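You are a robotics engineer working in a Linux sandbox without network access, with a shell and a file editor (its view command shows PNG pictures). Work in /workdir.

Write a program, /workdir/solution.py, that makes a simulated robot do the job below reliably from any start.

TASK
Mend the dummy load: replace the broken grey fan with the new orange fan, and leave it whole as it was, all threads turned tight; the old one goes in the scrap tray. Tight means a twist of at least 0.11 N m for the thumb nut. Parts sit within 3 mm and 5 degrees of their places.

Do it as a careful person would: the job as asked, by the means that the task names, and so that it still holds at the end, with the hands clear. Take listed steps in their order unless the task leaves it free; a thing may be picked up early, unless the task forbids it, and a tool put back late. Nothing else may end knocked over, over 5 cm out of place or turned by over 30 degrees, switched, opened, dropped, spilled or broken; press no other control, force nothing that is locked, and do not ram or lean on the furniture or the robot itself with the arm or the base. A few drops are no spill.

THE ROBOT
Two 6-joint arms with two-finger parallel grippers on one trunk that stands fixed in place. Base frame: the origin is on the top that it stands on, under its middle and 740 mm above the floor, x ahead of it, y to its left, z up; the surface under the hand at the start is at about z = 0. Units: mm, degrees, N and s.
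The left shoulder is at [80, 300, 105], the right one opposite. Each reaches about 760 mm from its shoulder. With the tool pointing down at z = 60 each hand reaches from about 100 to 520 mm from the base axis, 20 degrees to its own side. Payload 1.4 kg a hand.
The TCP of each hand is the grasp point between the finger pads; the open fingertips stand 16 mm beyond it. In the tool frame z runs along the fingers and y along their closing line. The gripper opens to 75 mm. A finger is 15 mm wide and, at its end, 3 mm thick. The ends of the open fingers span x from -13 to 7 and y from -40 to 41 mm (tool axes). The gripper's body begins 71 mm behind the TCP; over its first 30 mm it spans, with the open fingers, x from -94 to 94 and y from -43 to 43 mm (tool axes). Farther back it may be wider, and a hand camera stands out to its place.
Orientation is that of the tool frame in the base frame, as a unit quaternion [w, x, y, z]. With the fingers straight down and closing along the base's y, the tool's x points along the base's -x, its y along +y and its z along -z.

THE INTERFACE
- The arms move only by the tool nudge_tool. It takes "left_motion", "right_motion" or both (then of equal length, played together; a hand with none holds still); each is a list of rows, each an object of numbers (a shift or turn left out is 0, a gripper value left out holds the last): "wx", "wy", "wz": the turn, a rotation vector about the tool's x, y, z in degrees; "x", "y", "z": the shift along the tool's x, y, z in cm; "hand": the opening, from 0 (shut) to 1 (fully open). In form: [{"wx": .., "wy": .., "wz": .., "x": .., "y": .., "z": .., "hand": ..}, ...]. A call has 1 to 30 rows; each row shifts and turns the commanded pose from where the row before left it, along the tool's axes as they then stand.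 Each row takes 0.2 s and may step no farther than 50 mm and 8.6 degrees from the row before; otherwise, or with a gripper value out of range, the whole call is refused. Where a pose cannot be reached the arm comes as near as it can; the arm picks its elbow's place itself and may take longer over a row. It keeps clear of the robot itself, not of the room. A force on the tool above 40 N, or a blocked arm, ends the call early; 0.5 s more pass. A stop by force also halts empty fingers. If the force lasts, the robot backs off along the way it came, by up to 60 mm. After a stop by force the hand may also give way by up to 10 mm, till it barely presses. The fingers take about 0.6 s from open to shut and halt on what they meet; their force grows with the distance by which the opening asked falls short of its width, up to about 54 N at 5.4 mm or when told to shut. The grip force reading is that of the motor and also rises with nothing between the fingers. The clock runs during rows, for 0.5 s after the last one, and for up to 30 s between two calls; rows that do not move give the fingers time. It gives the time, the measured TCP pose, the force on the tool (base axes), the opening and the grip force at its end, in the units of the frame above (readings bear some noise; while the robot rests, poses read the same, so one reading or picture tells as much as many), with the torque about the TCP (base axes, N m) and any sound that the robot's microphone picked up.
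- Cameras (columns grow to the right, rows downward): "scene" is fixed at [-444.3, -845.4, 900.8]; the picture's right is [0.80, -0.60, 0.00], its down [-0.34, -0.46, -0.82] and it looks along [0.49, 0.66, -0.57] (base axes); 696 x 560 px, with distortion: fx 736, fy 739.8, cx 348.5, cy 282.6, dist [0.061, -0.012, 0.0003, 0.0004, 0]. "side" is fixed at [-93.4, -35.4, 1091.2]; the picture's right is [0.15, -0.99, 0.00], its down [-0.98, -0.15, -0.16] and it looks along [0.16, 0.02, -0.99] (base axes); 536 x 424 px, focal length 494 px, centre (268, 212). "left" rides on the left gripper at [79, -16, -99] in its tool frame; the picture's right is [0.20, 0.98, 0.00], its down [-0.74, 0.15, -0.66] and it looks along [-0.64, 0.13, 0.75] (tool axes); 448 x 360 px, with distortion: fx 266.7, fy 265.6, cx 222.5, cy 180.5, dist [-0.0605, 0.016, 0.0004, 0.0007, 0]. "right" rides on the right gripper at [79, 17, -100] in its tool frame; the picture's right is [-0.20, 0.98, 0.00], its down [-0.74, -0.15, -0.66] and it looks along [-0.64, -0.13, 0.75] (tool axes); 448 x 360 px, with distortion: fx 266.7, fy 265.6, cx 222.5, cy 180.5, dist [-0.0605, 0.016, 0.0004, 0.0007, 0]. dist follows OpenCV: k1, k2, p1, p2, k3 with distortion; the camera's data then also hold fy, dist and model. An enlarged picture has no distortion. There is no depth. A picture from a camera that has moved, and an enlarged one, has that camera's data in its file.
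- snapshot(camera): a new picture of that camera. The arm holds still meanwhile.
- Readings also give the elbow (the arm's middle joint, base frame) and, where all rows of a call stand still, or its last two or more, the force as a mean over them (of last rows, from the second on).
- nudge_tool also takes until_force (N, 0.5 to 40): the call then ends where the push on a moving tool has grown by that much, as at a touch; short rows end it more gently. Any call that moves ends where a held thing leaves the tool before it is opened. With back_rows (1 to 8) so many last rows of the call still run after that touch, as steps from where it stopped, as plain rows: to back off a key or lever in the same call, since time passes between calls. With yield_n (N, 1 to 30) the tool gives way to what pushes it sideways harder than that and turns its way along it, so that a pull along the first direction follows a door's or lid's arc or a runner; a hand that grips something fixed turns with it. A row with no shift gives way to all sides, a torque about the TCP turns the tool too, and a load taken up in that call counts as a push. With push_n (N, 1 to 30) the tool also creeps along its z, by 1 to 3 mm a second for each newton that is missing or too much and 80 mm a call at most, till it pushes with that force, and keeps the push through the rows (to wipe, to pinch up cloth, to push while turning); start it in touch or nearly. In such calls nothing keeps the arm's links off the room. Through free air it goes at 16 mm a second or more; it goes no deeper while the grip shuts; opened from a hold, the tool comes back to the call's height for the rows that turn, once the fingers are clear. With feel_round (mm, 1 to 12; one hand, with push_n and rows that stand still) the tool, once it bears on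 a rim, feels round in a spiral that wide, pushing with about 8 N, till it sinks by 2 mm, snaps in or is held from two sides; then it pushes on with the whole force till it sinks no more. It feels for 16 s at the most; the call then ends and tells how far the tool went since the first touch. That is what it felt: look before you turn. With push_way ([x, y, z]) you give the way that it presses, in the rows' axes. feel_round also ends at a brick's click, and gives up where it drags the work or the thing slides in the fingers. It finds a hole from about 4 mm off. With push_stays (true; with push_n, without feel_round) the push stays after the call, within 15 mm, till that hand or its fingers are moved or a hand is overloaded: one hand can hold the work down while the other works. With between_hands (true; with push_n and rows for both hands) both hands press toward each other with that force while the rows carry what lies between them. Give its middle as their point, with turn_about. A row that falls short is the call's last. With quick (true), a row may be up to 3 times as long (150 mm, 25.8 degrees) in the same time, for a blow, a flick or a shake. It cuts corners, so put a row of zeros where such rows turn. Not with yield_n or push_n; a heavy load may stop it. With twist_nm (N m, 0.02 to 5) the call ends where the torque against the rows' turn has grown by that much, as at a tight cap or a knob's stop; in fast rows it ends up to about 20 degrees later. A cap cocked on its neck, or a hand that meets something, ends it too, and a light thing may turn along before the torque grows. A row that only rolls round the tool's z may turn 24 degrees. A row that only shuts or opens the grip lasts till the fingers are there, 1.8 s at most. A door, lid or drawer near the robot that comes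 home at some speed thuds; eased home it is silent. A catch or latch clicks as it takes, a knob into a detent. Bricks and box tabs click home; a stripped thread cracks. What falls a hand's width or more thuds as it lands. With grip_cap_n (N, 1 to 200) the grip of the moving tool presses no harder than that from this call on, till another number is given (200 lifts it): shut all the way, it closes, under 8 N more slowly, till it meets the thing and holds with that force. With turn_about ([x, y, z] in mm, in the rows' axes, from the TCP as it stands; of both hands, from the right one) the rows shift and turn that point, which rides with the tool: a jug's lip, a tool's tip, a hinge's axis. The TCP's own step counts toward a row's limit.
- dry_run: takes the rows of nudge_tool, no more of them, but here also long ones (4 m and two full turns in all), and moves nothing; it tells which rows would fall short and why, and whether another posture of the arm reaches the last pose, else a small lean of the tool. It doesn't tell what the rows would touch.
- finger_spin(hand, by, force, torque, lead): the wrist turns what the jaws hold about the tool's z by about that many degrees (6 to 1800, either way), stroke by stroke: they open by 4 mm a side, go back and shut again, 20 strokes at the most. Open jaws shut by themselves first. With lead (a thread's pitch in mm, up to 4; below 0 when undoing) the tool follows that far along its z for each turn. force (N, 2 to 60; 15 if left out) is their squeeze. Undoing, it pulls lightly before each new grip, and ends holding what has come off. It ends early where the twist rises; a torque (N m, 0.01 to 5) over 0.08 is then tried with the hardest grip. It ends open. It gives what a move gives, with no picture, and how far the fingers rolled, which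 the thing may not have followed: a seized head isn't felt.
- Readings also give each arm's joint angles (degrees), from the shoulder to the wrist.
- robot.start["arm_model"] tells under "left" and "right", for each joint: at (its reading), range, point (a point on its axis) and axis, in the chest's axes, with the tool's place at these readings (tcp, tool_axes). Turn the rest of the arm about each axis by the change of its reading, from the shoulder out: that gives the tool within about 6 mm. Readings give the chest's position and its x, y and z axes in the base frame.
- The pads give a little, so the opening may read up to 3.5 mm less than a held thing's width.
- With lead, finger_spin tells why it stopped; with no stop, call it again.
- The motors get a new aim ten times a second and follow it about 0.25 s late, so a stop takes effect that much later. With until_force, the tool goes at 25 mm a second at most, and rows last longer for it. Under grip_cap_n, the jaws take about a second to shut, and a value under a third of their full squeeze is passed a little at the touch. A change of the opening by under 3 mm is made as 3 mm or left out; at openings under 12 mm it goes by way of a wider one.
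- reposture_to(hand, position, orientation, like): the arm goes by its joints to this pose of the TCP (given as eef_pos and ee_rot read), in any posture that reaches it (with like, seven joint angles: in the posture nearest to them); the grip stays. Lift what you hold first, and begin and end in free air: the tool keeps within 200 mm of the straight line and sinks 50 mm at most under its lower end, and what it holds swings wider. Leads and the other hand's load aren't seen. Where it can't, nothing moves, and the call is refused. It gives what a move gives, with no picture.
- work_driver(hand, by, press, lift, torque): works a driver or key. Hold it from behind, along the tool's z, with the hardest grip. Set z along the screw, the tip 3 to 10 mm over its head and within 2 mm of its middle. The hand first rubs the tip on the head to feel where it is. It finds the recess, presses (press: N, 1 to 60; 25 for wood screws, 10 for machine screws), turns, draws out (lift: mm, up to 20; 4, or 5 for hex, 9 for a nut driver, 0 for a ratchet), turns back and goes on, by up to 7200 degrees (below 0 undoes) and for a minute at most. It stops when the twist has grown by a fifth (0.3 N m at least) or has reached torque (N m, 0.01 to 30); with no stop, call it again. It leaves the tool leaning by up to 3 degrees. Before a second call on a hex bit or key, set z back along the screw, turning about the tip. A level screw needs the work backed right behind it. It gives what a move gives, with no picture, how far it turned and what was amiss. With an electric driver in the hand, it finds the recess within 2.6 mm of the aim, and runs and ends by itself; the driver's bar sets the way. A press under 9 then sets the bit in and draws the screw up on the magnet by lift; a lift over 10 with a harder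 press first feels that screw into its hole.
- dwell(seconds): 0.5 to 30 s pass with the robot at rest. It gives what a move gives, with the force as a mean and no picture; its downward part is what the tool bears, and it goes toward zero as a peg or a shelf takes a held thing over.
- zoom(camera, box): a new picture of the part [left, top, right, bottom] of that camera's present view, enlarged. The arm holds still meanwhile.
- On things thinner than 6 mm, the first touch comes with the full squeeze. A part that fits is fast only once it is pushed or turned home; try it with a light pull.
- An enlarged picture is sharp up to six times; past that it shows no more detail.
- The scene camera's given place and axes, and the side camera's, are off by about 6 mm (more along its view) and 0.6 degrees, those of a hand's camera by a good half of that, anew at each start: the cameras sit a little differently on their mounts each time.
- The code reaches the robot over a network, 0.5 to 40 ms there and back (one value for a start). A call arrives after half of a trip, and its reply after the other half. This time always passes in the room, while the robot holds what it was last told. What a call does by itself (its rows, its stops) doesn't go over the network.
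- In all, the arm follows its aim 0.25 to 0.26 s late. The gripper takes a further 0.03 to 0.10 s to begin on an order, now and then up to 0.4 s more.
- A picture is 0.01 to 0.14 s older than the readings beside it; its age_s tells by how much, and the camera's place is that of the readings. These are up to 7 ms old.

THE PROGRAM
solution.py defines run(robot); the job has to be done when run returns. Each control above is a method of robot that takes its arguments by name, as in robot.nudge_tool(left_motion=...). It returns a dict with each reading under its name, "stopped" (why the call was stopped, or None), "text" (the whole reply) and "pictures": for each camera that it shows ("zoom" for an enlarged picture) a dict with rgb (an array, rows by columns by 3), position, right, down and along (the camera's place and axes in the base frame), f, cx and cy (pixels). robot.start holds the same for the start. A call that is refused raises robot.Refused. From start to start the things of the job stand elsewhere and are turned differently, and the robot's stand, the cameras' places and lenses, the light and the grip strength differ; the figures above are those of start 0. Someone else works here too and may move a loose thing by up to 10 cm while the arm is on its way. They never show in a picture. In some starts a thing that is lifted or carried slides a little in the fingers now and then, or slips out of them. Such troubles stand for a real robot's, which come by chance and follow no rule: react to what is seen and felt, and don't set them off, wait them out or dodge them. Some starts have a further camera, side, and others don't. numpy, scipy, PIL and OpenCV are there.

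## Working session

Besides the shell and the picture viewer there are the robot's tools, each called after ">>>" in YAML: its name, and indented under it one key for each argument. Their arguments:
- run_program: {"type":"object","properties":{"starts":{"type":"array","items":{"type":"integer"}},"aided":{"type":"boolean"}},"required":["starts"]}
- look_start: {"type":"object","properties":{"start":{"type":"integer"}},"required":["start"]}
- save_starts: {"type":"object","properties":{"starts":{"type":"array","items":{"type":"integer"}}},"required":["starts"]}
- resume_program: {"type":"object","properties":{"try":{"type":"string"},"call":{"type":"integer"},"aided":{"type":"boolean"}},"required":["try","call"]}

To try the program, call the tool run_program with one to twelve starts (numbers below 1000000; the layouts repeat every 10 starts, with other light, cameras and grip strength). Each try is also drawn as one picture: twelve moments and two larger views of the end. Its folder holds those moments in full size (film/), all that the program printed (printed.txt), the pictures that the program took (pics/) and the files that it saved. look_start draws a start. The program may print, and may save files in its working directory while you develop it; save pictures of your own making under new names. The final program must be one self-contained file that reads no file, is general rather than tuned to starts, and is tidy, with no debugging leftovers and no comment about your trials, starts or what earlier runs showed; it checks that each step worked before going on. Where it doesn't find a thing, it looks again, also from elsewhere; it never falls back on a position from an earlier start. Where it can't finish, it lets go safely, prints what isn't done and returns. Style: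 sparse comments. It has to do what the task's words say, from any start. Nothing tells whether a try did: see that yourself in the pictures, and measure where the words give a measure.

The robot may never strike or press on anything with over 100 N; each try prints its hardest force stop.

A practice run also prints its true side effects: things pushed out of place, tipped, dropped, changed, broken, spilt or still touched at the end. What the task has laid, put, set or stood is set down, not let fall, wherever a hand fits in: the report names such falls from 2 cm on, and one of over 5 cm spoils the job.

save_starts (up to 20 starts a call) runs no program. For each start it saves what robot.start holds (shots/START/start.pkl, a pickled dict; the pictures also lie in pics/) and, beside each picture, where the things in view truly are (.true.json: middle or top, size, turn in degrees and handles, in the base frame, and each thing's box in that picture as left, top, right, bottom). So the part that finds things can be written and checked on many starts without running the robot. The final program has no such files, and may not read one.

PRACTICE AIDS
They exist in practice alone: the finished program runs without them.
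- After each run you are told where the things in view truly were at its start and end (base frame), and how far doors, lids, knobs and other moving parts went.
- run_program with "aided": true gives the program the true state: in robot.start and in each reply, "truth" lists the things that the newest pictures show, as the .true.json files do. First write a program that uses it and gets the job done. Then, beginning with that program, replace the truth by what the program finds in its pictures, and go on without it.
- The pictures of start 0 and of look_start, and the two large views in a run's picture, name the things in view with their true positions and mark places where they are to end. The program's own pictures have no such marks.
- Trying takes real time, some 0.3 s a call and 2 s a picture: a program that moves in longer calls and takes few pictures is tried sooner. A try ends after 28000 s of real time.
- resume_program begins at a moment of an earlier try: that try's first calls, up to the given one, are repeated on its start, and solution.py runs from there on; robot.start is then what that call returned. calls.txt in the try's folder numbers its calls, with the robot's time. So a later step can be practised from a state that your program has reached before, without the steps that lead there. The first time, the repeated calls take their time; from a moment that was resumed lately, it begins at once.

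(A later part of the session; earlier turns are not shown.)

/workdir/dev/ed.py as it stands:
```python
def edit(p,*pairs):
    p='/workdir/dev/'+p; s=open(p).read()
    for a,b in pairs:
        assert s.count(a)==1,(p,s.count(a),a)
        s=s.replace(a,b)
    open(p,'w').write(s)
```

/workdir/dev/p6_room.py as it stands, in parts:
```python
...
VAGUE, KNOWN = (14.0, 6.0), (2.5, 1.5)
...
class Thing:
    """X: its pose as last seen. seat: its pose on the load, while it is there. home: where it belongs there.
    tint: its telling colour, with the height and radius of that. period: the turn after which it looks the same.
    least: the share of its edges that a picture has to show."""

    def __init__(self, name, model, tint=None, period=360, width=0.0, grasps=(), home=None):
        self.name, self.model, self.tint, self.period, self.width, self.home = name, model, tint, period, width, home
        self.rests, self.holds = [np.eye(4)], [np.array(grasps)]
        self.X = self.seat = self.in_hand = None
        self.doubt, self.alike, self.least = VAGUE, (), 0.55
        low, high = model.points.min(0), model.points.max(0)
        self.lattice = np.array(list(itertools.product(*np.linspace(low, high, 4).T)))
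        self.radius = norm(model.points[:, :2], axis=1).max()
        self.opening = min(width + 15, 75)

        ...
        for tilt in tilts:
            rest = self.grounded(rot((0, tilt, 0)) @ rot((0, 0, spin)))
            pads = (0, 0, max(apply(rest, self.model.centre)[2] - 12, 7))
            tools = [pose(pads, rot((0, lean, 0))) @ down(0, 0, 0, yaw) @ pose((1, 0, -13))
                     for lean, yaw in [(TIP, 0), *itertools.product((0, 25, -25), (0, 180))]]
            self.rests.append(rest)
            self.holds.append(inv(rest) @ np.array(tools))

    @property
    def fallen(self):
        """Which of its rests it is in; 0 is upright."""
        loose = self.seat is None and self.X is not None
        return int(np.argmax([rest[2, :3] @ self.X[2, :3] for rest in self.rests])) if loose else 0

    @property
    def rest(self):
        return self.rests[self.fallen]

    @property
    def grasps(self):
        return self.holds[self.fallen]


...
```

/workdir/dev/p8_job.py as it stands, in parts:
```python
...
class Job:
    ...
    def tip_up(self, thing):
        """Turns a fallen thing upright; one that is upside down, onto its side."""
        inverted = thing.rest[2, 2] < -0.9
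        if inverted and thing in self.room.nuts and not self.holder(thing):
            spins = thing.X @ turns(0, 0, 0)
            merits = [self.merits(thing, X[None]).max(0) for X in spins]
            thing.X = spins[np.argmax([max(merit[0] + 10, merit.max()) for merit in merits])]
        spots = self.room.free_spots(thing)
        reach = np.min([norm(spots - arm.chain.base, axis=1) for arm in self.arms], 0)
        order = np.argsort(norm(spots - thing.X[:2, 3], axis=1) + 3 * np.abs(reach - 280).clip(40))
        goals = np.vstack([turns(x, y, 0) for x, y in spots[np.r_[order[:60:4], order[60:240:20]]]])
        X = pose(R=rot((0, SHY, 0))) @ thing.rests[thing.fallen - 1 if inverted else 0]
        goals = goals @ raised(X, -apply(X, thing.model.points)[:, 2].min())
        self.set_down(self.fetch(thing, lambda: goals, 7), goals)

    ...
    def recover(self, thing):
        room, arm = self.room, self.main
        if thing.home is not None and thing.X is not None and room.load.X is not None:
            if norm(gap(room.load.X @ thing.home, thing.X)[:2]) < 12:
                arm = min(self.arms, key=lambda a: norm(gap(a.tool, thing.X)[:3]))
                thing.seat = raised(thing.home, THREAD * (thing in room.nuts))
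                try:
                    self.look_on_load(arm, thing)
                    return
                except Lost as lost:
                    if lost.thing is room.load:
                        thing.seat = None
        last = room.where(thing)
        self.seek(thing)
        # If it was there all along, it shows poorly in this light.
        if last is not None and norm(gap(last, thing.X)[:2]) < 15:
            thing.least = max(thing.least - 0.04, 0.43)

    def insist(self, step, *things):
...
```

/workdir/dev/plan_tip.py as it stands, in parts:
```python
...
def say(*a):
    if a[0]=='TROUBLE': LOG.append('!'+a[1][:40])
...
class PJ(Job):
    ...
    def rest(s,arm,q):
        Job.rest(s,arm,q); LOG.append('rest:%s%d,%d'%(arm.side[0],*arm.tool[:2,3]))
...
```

View /workdir/v/a28.png

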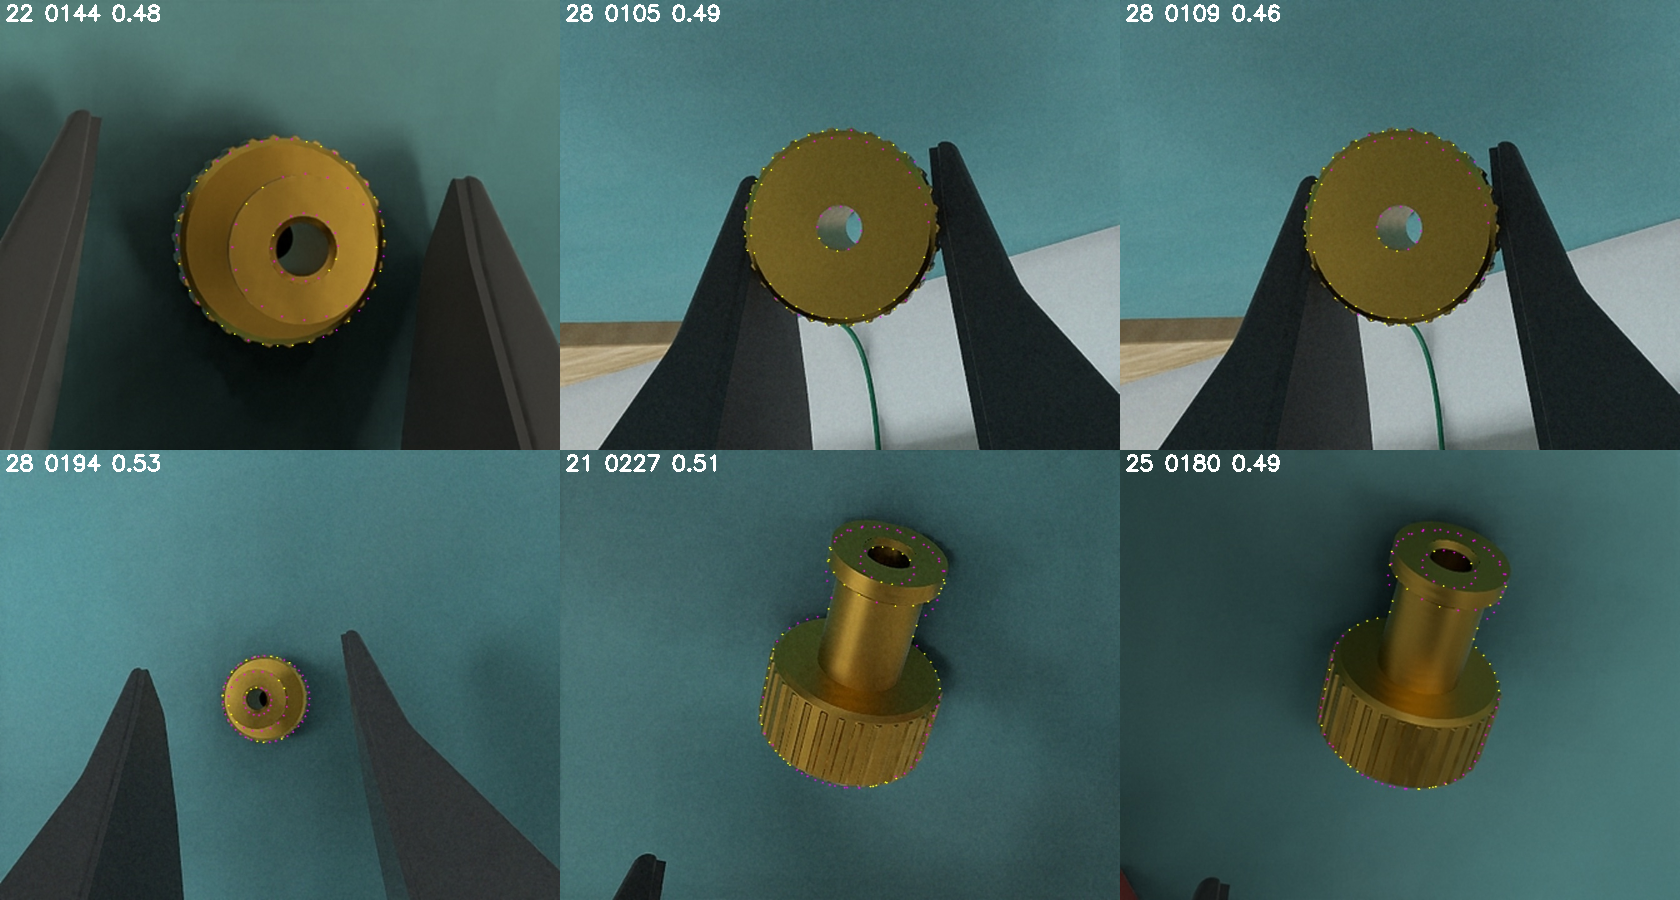

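```bash
cd /workdir; python3 - <<'E'
import sys; sys.path.insert(0,'dev')
from ed import edit
edit('p6_room.py',
('''    least: the share of its edges that a picture has to show."""''','''    misses: how often a picture was taken to show it gone while it was there."""'''),
('''self.doubt, self.alike, self.least = VAGUE, (), 0.55''','''self.doubt, self.alike, self.misses = VAGUE, (), 0'''),
('''    @property
    def grasps(self):
''','''    @property
    def inverted(self):
        return self.rest[2, 2] < -0.9

    @property
    def least(self):
        """The share of its edges that a picture has to show; undersides show less clearly."""
        return max(0.55 - 0.04 * self.misses - 0.09 * self.inverted, 0.43)

    @property
    def grasps(self):
'''))
edit('p8_job.py',
('''            thing.least = max(thing.least - 0.04, 0.43)
''','''            thing.misses += 1
'''),
('''        inverted = thing.rest[2, 2] < -0.9
        if inverted and thing in''','''        if thing.inverted and thing in'''),
('''thing.rests[thing.fallen - 1 if inverted else 0]''','''thing.rests[thing.fallen - 1 if thing.inverted else 0]'''))
E
grep -n "inverted" dev/p8_job.py; dev/final; awk 'length>120' solution.py | wc -l; grep -c "say(" solution.py; python3 -m pyflakes solution.py 2>/dev/null | head; cp solution.py dev/final_046.py; timeout 200 dev/mk dev/plan_tip.py inv 3 | cut -c1-60 | tail -3
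```

```text
470:        if thing.inverted and thing in self.room.nuts and not self.holder(thing):
478:        X = pose(R=rot((0, SHY, 0))) @ thing.rests[thing.fallen - 1 if thing.inverted else 0]
0
0
3 7 4s k3 at [239. 144.] gap 37 l:thumb/f100 (o30) @144,7 [k
3 8 4s k3 at [ 306. -373.] gap 86 r:thumb/f132 @215,-572 [k2
3 9 5s k3 at [276. 164.] gap 38 l:thumb/f76 @260,281 [k3 til
```

>>> run_program:
  starts: [90,91,92,93,94,95,96,97,98,99,100,101]

```text
start 90: the program ran to its end; ended at 812 s after 532 calls; force stops 0; side effects: none; picture: runs/046_start90/film.png
truly, at the start (base frame, mm): dummy load middle [172.0, 105.0, 41.0], turned -97.0 degrees; new orange fan middle [28.0, -119.0, 13.0], turned 65.0 degrees; white fan guard middle [172.0, 105.0, 81.0], turned -97.0 degrees; thumb nut middle [151.0, 133.0, 88.0], turned -97.0 degrees; thumb nut middle [194.0, 77.0, 88.0], turned -97.0 degrees; broken grey fan middle [169.0, 106.0, 61.0], turned -97.0 degrees; scrap tray top [209.0, 352.0, 4.0], turned -61.0 degrees; scrap tray middle [209.0, 352.0, 14.0], turned -61.0 degrees; fan leaflet middle [460.0, 53.0, 133.0], turned -82.0 degrees
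truly, at the end (base frame, mm): dummy load middle [172.0, 106.0, 41.0], turned -97.0 degrees; new orange fan middle [168.0, 107.0, 61.0], turned -97.0 degrees; white fan guard middle [172.0, 106.0, 80.0], turned -97.0 degrees; thumb nut middle [151.0, 134.0, 88.0], turned -99.0 degrees; thumb nut middle [194.0, 78.0, 88.0], turned 38.0 degrees; broken grey fan middle [205.0, 348.0, 17.0], turned -31.0 degrees; scrap tray top [209.0, 352.0, 4.0], turned -61.0 degrees; scrap tray middle [209.0, 352.0, 14.0], turned -61.0 degrees; fan leaflet middle [460.0, 53.0, 133.0], turned -82.0 degrees
Done: the orange fan is in, the guard and the nuts are back on, the grey fan is in the tray.

start 91: the program ran to its end; ended at 1001 s after 709 calls; force stops 0; side effects: none; picture: runs/046_start91/film.png
truly, at the start (base frame, mm): dummy load middle [171.0, 69.0, 41.0], turned -62.0 degrees; new orange fan middle [101.0, -149.0, 13.0], turned -140.0 degrees; white fan guard middle [171.0, 69.0, 81.0], turned -62.0 degrees; thumb nut middle [137.0, 79.0, 88.0], turned -62.0 degrees; thumb nut middle [205.0, 58.0, 88.0], turned -62.0 degrees; broken grey fan middle [168.0, 67.0, 61.0], turned -62.0 degrees; scrap tray top [236.0, 324.0, 4.0], turned -78.0 degrees; scrap tray middle [236.0, 324.0, 14.0], turned -78.0 degrees; fan leaflet middle [449.0, 195.0, 133.0], turned -94.0 degrees
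truly, at the end (base frame, mm): dummy load middle [172.0, 69.0, 41.0], turned -62.0 degrees; new orange fan middle [168.0, 67.0, 61.0], turned -63.0 degrees; white fan guard middle [171.0, 69.0, 80.0], turned -63.0 degrees; thumb nut middle [138.0, 79.0, 88.0], turned -100.0 degrees; thumb nut middle [205.0, 58.0, 88.0], turned 176.0 degrees; broken grey fan middle [229.0, 340.0, 17.0], turned -18.0 degrees; scrap tray top [236.0, 324.0, 4.0], turned -78.0 degrees; scrap tray middle [236.0, 324.0, 14.0], turned -78.0 degrees; fan leaflet middle [449.0, 195.0, 133.0], turned -94.0 degrees
Done: the orange fan is in, the guard and the nuts are back on, the grey fan is in the tray.

start 92: the program ran to its end; ended at 833 s after 601 calls; force stops 0; side effects: none; picture: runs/046_start92/film.png
truly, at the start (base frame, mm): dummy load middle [190.0, 20.0, 41.0], turned 137.0 degrees; new orange fan middle [233.0, 248.0, 13.0], turned 10.0 degrees; white fan guard middle [190.0, 20.0, 81.0], turned 137.0 degrees; thumb nut middle [225.0, 21.0, 88.0], turned 137.0 degrees; thumb nut middle [155.0, 18.0, 88.0], turned 137.0 degrees; broken grey fan middle [192.0, 22.0, 61.0], turned 137.0 degrees; scrap tray top [277.0, -204.0, 4.0], turned 87.0 degrees; scrap tray middle [277.0, -204.0, 14.0], turned 87.0 degrees
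truly, at the end (base frame, mm): dummy load middle [190.0, 20.0, 41.0], turned 137.0 degrees; new orange fan middle [193.0, 23.0, 61.0], turned 138.0 degrees; white fan guard middle [190.0, 21.0, 80.0], turned 137.0 degrees; thumb nut middle [226.0, 22.0, 88.0], turned 51.0 degrees; thumb nut middle [155.0, 19.0, 88.0], turned -78.0 degrees; broken grey fan middle [277.0, -203.0, 17.0], turned 117.0 degrees; scrap tray top [277.0, -204.0, 4.0], turned 87.0 degrees; scrap tray middle [277.0, -204.0, 14.0], turned 87.0 degrees
Done: the orange fan is in, the guard and the nuts are back on, the grey fan is in the tray.

start 93: the program ran to its end; ended at 838 s after 587 calls; force stops 0; side effects: none; picture: runs/046_start93/film.png
truly, at the start (base frame, mm): dummy load middle [342.0, 303.0, 41.0], turned -79.0 degrees; new orange fan middle [135.0, 28.0, 13.0], turned 62.0 degrees; white fan guard middle [342.0, 303.0, 81.0], turned -79.0 degrees; thumb nut middle [313.0, 322.0, 88.0], turned -79.0 degrees; thumb nut middle [372.0, 283.0, 88.0], turned -79.0 degrees; broken grey fan middle [339.0, 302.0, 61.0], turned -79.0 degrees; scrap tray top [436.0, 555.0, 4.0], turned -111.0 degrees; fan leaflet middle [534.0, 117.0, 133.0], turned -124.0 degrees; scrap tray middle [436.0, 555.0, 14.0], turned -111.0 degrees
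truly, at the end (base frame, mm): dummy load middle [344.0, 304.0, 41.0], turned -77.0 degrees; new orange fan middle [341.0, 304.0, 61.0], turned -77.0 degrees; white fan guard middle [344.0, 305.0, 80.0], turned -77.0 degrees; thumb nut middle [314.0, 323.0, 88.0], turned 155.0 degrees; thumb nut middle [374.0, 286.0, 88.0], turned 111.0 degrees; broken grey fan middle [428.0, 534.0, 17.0], turned -22.0 degrees; scrap tray top [436.0, 555.0, 4.0], turned -111.0 degrees; scrap tray middle [436.0, 555.0, 14.0], turned -111.0 degrees; fan leaflet middle [534.0, 117.0, 133.0], turned -124.0 degrees
Done: the orange fan is in, the guard and the nuts are back on, the grey fan is in the tray.

start 94: the program ran to its end; ended at 799 s after 533 calls; force stops 0; side effects: none; picture: runs/046_start94/film.png
truly, at the start (base frame, mm): dummy load middle [332.0, 331.0, 41.0], turned -169.0 degrees; new orange fan middle [140.0, 47.0, 13.0], turned 89.0 degrees; white fan guard middle [332.0, 331.0, 81.0], turned -169.0 degrees; thumb nut middle [352.0, 361.0, 88.0], turned -169.0 degrees; thumb nut middle [313.0, 302.0, 88.0], turned -169.0 degrees; broken grey fan middle [332.0, 335.0, 61.0], turned -169.0 degrees; scrap tray top [446.0, 518.0, 4.0], turned -133.0 degrees; fan leaflet middle [479.0, 134.0, 133.0], turned -140.0 degrees; scrap tray middle [446.0, 518.0, 14.0], turned -133.0 degrees
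truly, at the end (base frame, mm): dummy load middle [332.0, 332.0, 41.0], turned -169.0 degrees; new orange fan middle [331.0, 335.0, 61.0], turned -169.0 degrees; white fan guard middle [331.0, 331.0, 80.0], turned -169.0 degrees; thumb nut middle [352.0, 361.0, 88.0], turned -70.0 degrees; thumb nut middle [312.0, 302.0, 88.0], turned 100.0 degrees; broken grey fan middle [432.0, 509.0, 17.0], turned -163.0 degrees; scrap tray top [446.0, 518.0, 4.0], turned -133.0 degrees; scrap tray middle [446.0, 518.0, 14.0], turned -133.0 degrees; fan leaflet middle [479.0, 134.0, 133.0], turned -140.0 degrees
Done: the orange fan is in, the guard and the nuts are back on, the grey fan is in the tray.

start 95: the program ran to its end; ended at 757 s after 552 calls; force stops 0; side effects: none; picture: runs/046_start95/film.png
truly, at the start (base frame, mm): dummy load middle [338.0, 317.0, 41.0], turned -99.0 degrees; new orange fan middle [212.0, 89.0, 13.0], turned 34.0 degrees; white fan guard middle [338.0, 317.0, 81.0], turned -99.0 degrees; thumb nut middle [318.0, 345.0, 88.0], turned -99.0 degrees; thumb nut middle [359.0, 288.0, 88.0], turned -99.0 degrees; broken grey fan middle [335.0, 317.0, 61.0], turned -99.0 degrees; scrap tray top [491.0, 497.0, 4.0], turned -128.0 degrees; scrap tray middle [491.0, 497.0, 14.0], turned -128.0 degrees; fan leaflet middle [463.0, 39.0, 133.0], turned -153.0 degrees
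truly, at the end (base frame, mm): dummy load middle [338.0, 317.0, 41.0], turned -99.0 degrees; new orange fan middle [334.0, 317.0, 61.0], turned -99.0 degrees; white fan guard middle [338.0, 317.0, 80.0], turned -99.0 degrees; thumb nut middle [318.0, 345.0, 88.0], turned -128.0 degrees; thumb nut middle [359.0, 288.0, 88.0], turned 44.0 degrees; broken grey fan middle [484.0, 502.0, 17.0], turned 52.0 degrees; scrap tray top [491.0, 497.0, 4.0], turned -128.0 degrees; fan leaflet middle [463.0, 39.0, 133.0], turned -153.0 degrees; scrap tray middle [491.0, 497.0, 14.0], turned -128.0 degrees
Done: the orange fan is in, the guard and the nuts are back on, the grey fan is in the tray.

start 96: the program ran to its end; ended at 529 s after 293 calls; force stops 0; side effects: none; picture: runs/046_start96/film.png
truly, at the start (base frame, mm): dummy load middle [170.0, -21.0, 41.0], turned -119.0 degrees; new orange fan middle [243.0, -321.0, 13.0], turned 28.0 degrees; white fan guard middle [170.0, -21.0, 81.0], turned -119.0 degrees; thumb nut middle [160.0, 13.0, 88.0], turned -119.0 degrees; thumb nut middle [179.0, -55.0, 88.0], turned -119.0 degrees; broken grey fan middle [167.0, -20.0, 61.0], turned -119.0 degrees; scrap tray top [256.0, 260.0, 4.0], turned -82.0 degrees; scrap tray middle [256.0, 260.0, 14.0], turned -82.0 degrees; fan leaflet middle [454.0, -116.0, 133.0], turned -92.0 degrees
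truly, at the end (base frame, mm): dummy load middle [170.0, -21.0, 41.0], turned -119.0 degrees; new orange fan middle [156.0, -279.0, 13.0], turned 21.0 degrees; white fan guard middle [276.0, -455.0, 8.0], turned 150.0 degrees; thumb nut middle [236.0, 110.0, 10.0], turned -161.0 degrees; thumb nut middle [232.0, -130.0, 12.0], turned 24.0 degrees; broken grey fan middle [250.0, 258.0, 17.0], turned -52.0 degrees; scrap tray top [256.0, 260.0, 4.0], turned -82.0 degrees; scrap tray middle [256.0, 260.0, 14.0], turned -82.0 degrees; fan leaflet middle [454.0, -116.0, 133.0], turned -92.0 degrees
Stopped, as the orange fan lies where no hand gets at it. Not done: fit the orange fan, fit the guard, fit and tighten thumb nut 1, fit and tighten thumb nut 2.

start 97: the program ran to its end; ended at 762 s after 495 calls; force stops 0; side effects: none; picture: runs/046_start97/film.png
truly, at the start (base frame, mm): dummy load middle [325.0, 254.0, 41.0], turned -112.0 degrees; new orange fan middle [105.0, 78.0, 13.0], turned 112.0 degrees; white fan guard middle [325.0, 254.0, 81.0], turned -112.0 degrees; thumb nut middle [311.0, 286.0, 88.0], turned -112.0 degrees; thumb nut middle [339.0, 221.0, 88.0], turned -112.0 degrees; broken grey fan middle [322.0, 255.0, 61.0], turned -112.0 degrees; scrap tray top [384.0, 493.0, 4.0], turned -167.0 degrees; scrap tray middle [384.0, 493.0, 14.0], turned -167.0 degrees; fan leaflet middle [563.0, 115.0, 133.0], turned -141.0 degrees
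truly, at the end (base frame, mm): dummy load middle [325.0, 254.0, 41.0], turned -112.0 degrees; new orange fan middle [321.0, 256.0, 61.0], turned -112.0 degrees; white fan guard middle [325.0, 254.0, 80.0], turned -111.0 degrees; thumb nut middle [311.0, 286.0, 88.0], turned 160.0 degrees; thumb nut middle [339.0, 221.0, 88.0], turned 41.0 degrees; broken grey fan middle [363.0, 487.0, 17.0], turned -77.0 degrees; scrap tray top [384.0, 493.0, 4.0], turned -167.0 degrees; scrap tray middle [384.0, 493.0, 14.0], turned -167.0 degrees; fan leaflet middle [563.0, 115.0, 133.0], turned -141.0 degrees
Done: the orange fan is in, the guard and the nuts are back on, the grey fan is in the tray.

start 98: the program ran to its end; ended at 347 s after 171 calls; force stops 0; side effects: none; picture: runs/046_start98/film.png
truly, at the start (base frame, mm): dummy load middle [184.0, -133.0, 41.0], turned -45.0 degrees; new orange fan middle [261.0, 52.0, 13.0], turned 66.0 degrees; white fan guard middle [184.0, -133.0, 81.0], turned -45.0 degrees; thumb nut middle [149.0, -133.0, 88.0], turned -45.0 degrees; thumb nut middle [219.0, -133.0, 88.0], turned -45.0 degrees; broken grey fan middle [182.0, -136.0, 61.0], turned -45.0 degrees; scrap tray top [172.0, 184.0, 4.0], turned -89.0 degrees; scrap tray middle [172.0, 184.0, 14.0], turned -89.0 degrees; fan leaflet middle [452.0, -41.0, 133.0], turned -98.0 degrees
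truly, at the end (base frame, mm): dummy load middle [184.0, -133.0, 41.0], turned -45.0 degrees; new orange fan middle [261.0, 52.0, 13.0], turned 66.0 degrees; white fan guard middle [184.0, -133.0, 81.0], turned -45.0 degrees; thumb nut middle [272.0, -358.0, 12.0], turned -124.0 degrees; thumb nut middle [306.0, -298.0, 12.0], turned -135.0 degrees; broken grey fan middle [182.0, -136.0, 61.0], turned -45.0 degrees; scrap tray top [172.0, 184.0, 4.0], turned -89.0 degrees; scrap tray middle [172.0, 184.0, 14.0], turned -89.0 degrees; fan leaflet middle [452.0, -41.0, 133.0], turned -98.0 degrees
Stopped, as there is no room to put the guard down. Not done: take off the guard, put the grey fan in the tray, fit the orange fan, fit the guard, fit and tighten thumb nut 1, fit and tighten thumb nut 2.

start 99: the program ran to its end; ended at 731 s after 475 calls; force stops 0; side effects: none; picture: runs/046_start99/film.png
truly, at the start (base frame, mm): dummy load middle [167.0, 124.0, 41.0], turned -68.0 degrees; new orange fan middle [186.0, -73.0, 13.0], turned 153.0 degrees; white fan guard middle [167.0, 124.0, 81.0], turned -68.0 degrees; thumb nut middle [135.0, 139.0, 88.0], turned -68.0 degrees; thumb nut middle [200.0, 110.0, 88.0], turned -68.0 degrees; broken grey fan middle [164.0, 123.0, 61.0], turned -68.0 degrees; scrap tray top [219.0, 392.0, 4.0], turned -90.0 degrees; scrap tray middle [219.0, 392.0, 14.0], turned -90.0 degrees; fan leaflet middle [463.0, 52.0, 133.0], turned -75.0 degrees
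truly, at the end (base frame, mm): dummy load middle [167.0, 125.0, 41.0], turned -68.0 degrees; new orange fan middle [164.0, 124.0, 61.0], turned -68.0 degrees; white fan guard middle [167.0, 125.0, 80.0], turned -68.0 degrees; thumb nut middle [135.0, 139.0, 88.0], turned -108.0 degrees; thumb nut middle [200.0, 111.0, 88.0], turned -109.0 degrees; broken grey fan middle [217.0, 390.0, 17.0], turned 0.0 degrees; scrap tray top [219.0, 392.0, 4.0], turned -90.0 degrees; scrap tray middle [219.0, 392.0, 14.0], turned -90.0 degrees; fan leaflet middle [463.0, 52.0, 133.0], turned -75.0 degrees
Done: the orange fan is in, the guard and the nuts are back on, the grey fan is in the tray.

start 100: the program ran to its end; ended at 825 s after 529 calls; force stops 0; side effects: none; picture: runs/046_start100/film.png
truly, at the start (base frame, mm): dummy load middle [172.0, 105.0, 41.0], turned -97.0 degrees; new orange fan middle [28.0, -119.0, 13.0], turned 65.0 degrees; white fan guard middle [172.0, 105.0, 81.0], turned -97.0 degrees; thumb nut middle [151.0, 133.0, 88.0], turned -97.0 degrees; thumb nut middle [194.0, 77.0, 88.0], turned -97.0 degrees; broken grey fan middle [169.0, 106.0, 61.0], turned -97.0 degrees; scrap tray top [209.0, 352.0, 4.0], turned -61.0 degrees; scrap tray middle [209.0, 352.0, 14.0], turned -61.0 degrees; fan leaflet middle [460.0, 53.0, 133.0], turned -82.0 degrees
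truly, at the end (base frame, mm): dummy load middle [173.0, 106.0, 41.0], turned -97.0 degrees; new orange fan middle [169.0, 107.0, 61.0], turned -97.0 degrees; white fan guard middle [173.0, 106.0, 80.0], turned -97.0 degrees; thumb nut middle [151.0, 134.0, 88.0], turned 102.0 degrees; thumb nut middle [194.0, 78.0, 88.0], turned 25.0 degrees; broken grey fan middle [195.0, 360.0, 17.0], turned -1.0 degrees; scrap tray top [209.0, 352.0, 4.0], turned -61.0 degrees; scrap tray middle [209.0, 352.0, 14.0], turned -61.0 degrees; fan leaflet middle [460.0, 53.0, 133.0], turned -82.0 degrees
Done: the orange fan is in, the guard and the nuts are back on, the grey fan is in the tray.

start 101: the program ran to its end; ended at 887 s after 569 calls; force stops 0; side effects: none; picture: runs/046_start101/film.png
truly, at the start (base frame, mm): dummy load middle [171.0, 69.0, 41.0], turned -62.0 degrees; new orange fan middle [101.0, -149.0, 13.0], turned -140.0 degrees; white fan guard middle [171.0, 69.0, 81.0], turned -62.0 degrees; thumb nut middle [137.0, 79.0, 88.0], turned -62.0 degrees; thumb nut middle [205.0, 58.0, 88.0], turned -62.0 degrees; broken grey fan middle [168.0, 67.0, 61.0], turned -62.0 degrees; scrap tray top [236.0, 324.0, 4.0], turned -78.0 degrees; scrap tray middle [236.0, 324.0, 14.0], turned -78.0 degrees; fan leaflet middle [449.0, 195.0, 133.0], turned -94.0 degrees
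truly, at the end (base frame, mm): dummy load middle [171.0, 69.0, 41.0], turned -62.0 degrees; new orange fan middle [168.0, 68.0, 61.0], turned -62.0 degrees; white fan guard middle [171.0, 69.0, 80.0], turned -62.0 degrees; thumb nut middle [138.0, 79.0, 88.0], turned -100.0 degrees; thumb nut middle [205.0, 58.0, 88.0], turned -61.0 degrees; broken grey fan middle [226.0, 333.0, 17.0], turned -18.0 degrees; scrap tray top [236.0, 324.0, 4.0], turned -78.0 degrees; scrap tray middle [236.0, 324.0, 14.0], turned -78.0 degrees; fan leaflet middle [449.0, 195.0, 133.0], turned -94.0 degrees
Done: the orange fan is in, the guard and the nuts are back on, the grey fan is in the tray.
```

View /workdir/runs/046_start96/film.png

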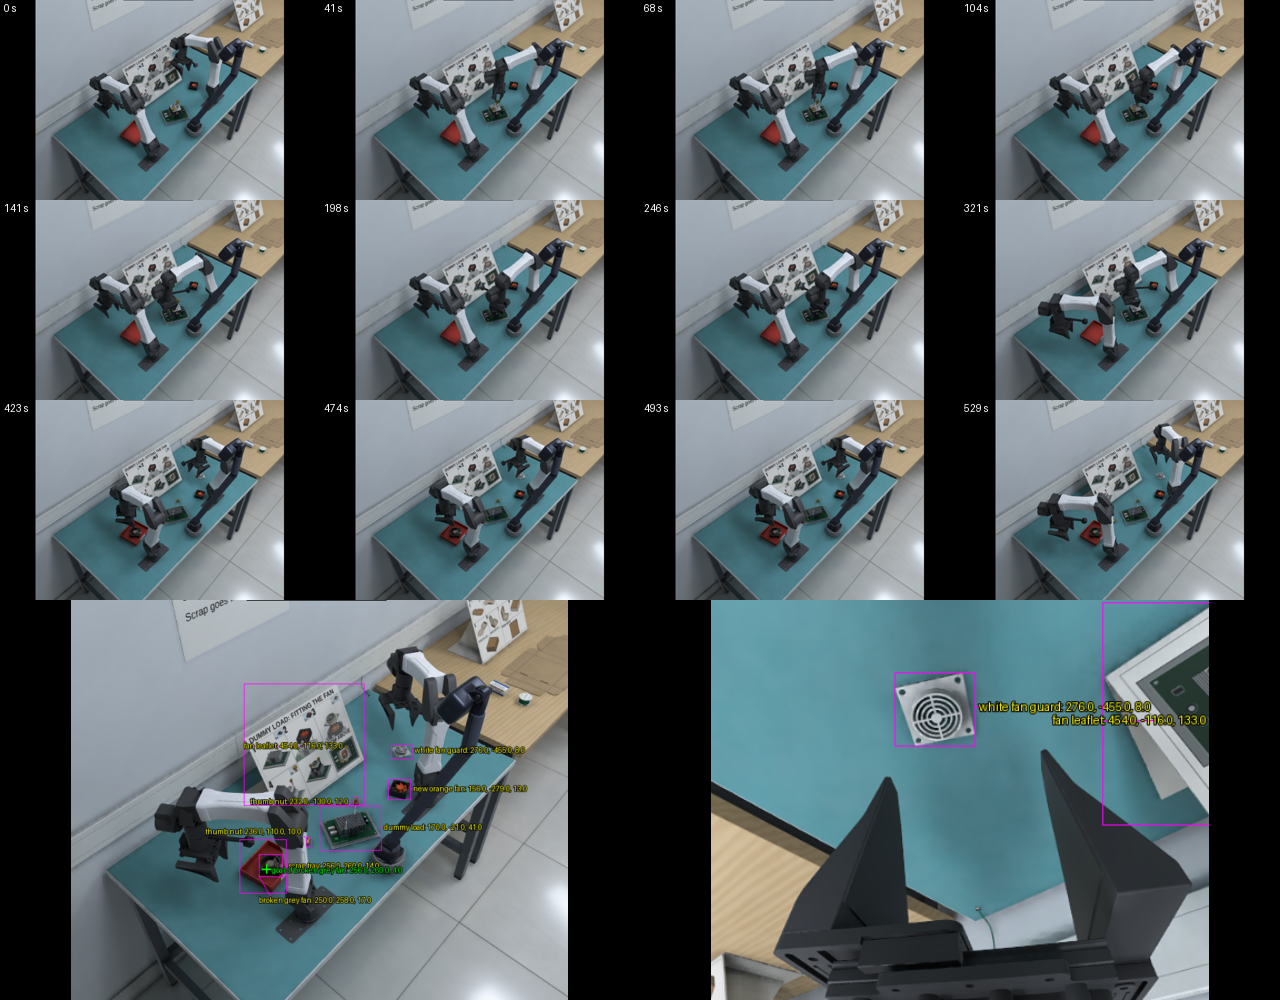

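View /workdir/runs/046_start98/film.png

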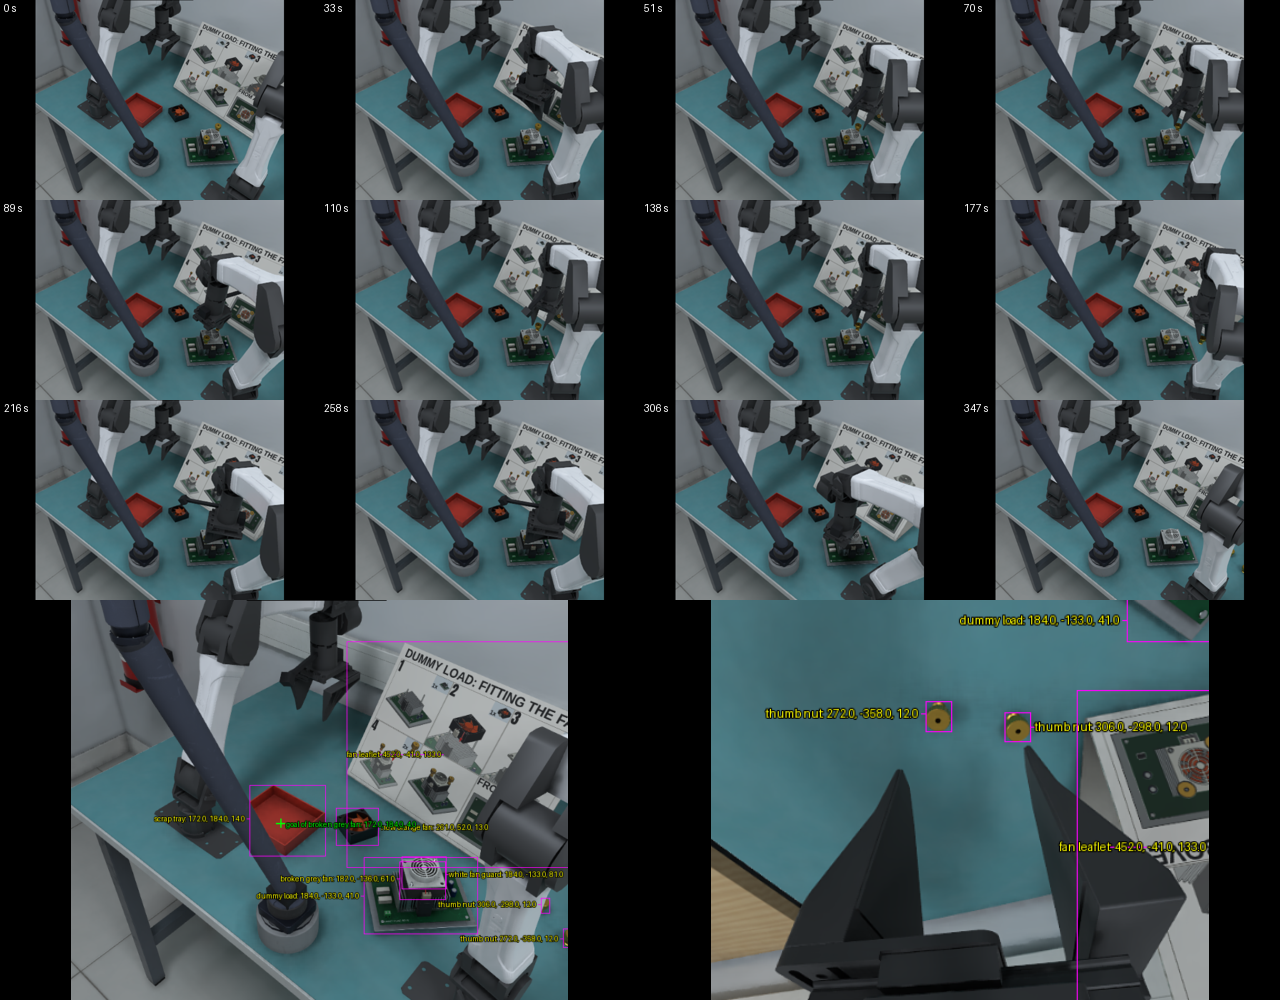

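>>> save_starts:
  starts: [96,98]

```text
shots/96: start.pkl, pics/000_scene.true.json, pics/000_right.true.json, pics/000_left.true.json, pics/000_side.true.json
shots/98: start.pkl, pics/000_scene.true.json, pics/000_right.true.json, pics/000_left.true.json, pics/000_side.true.json
```

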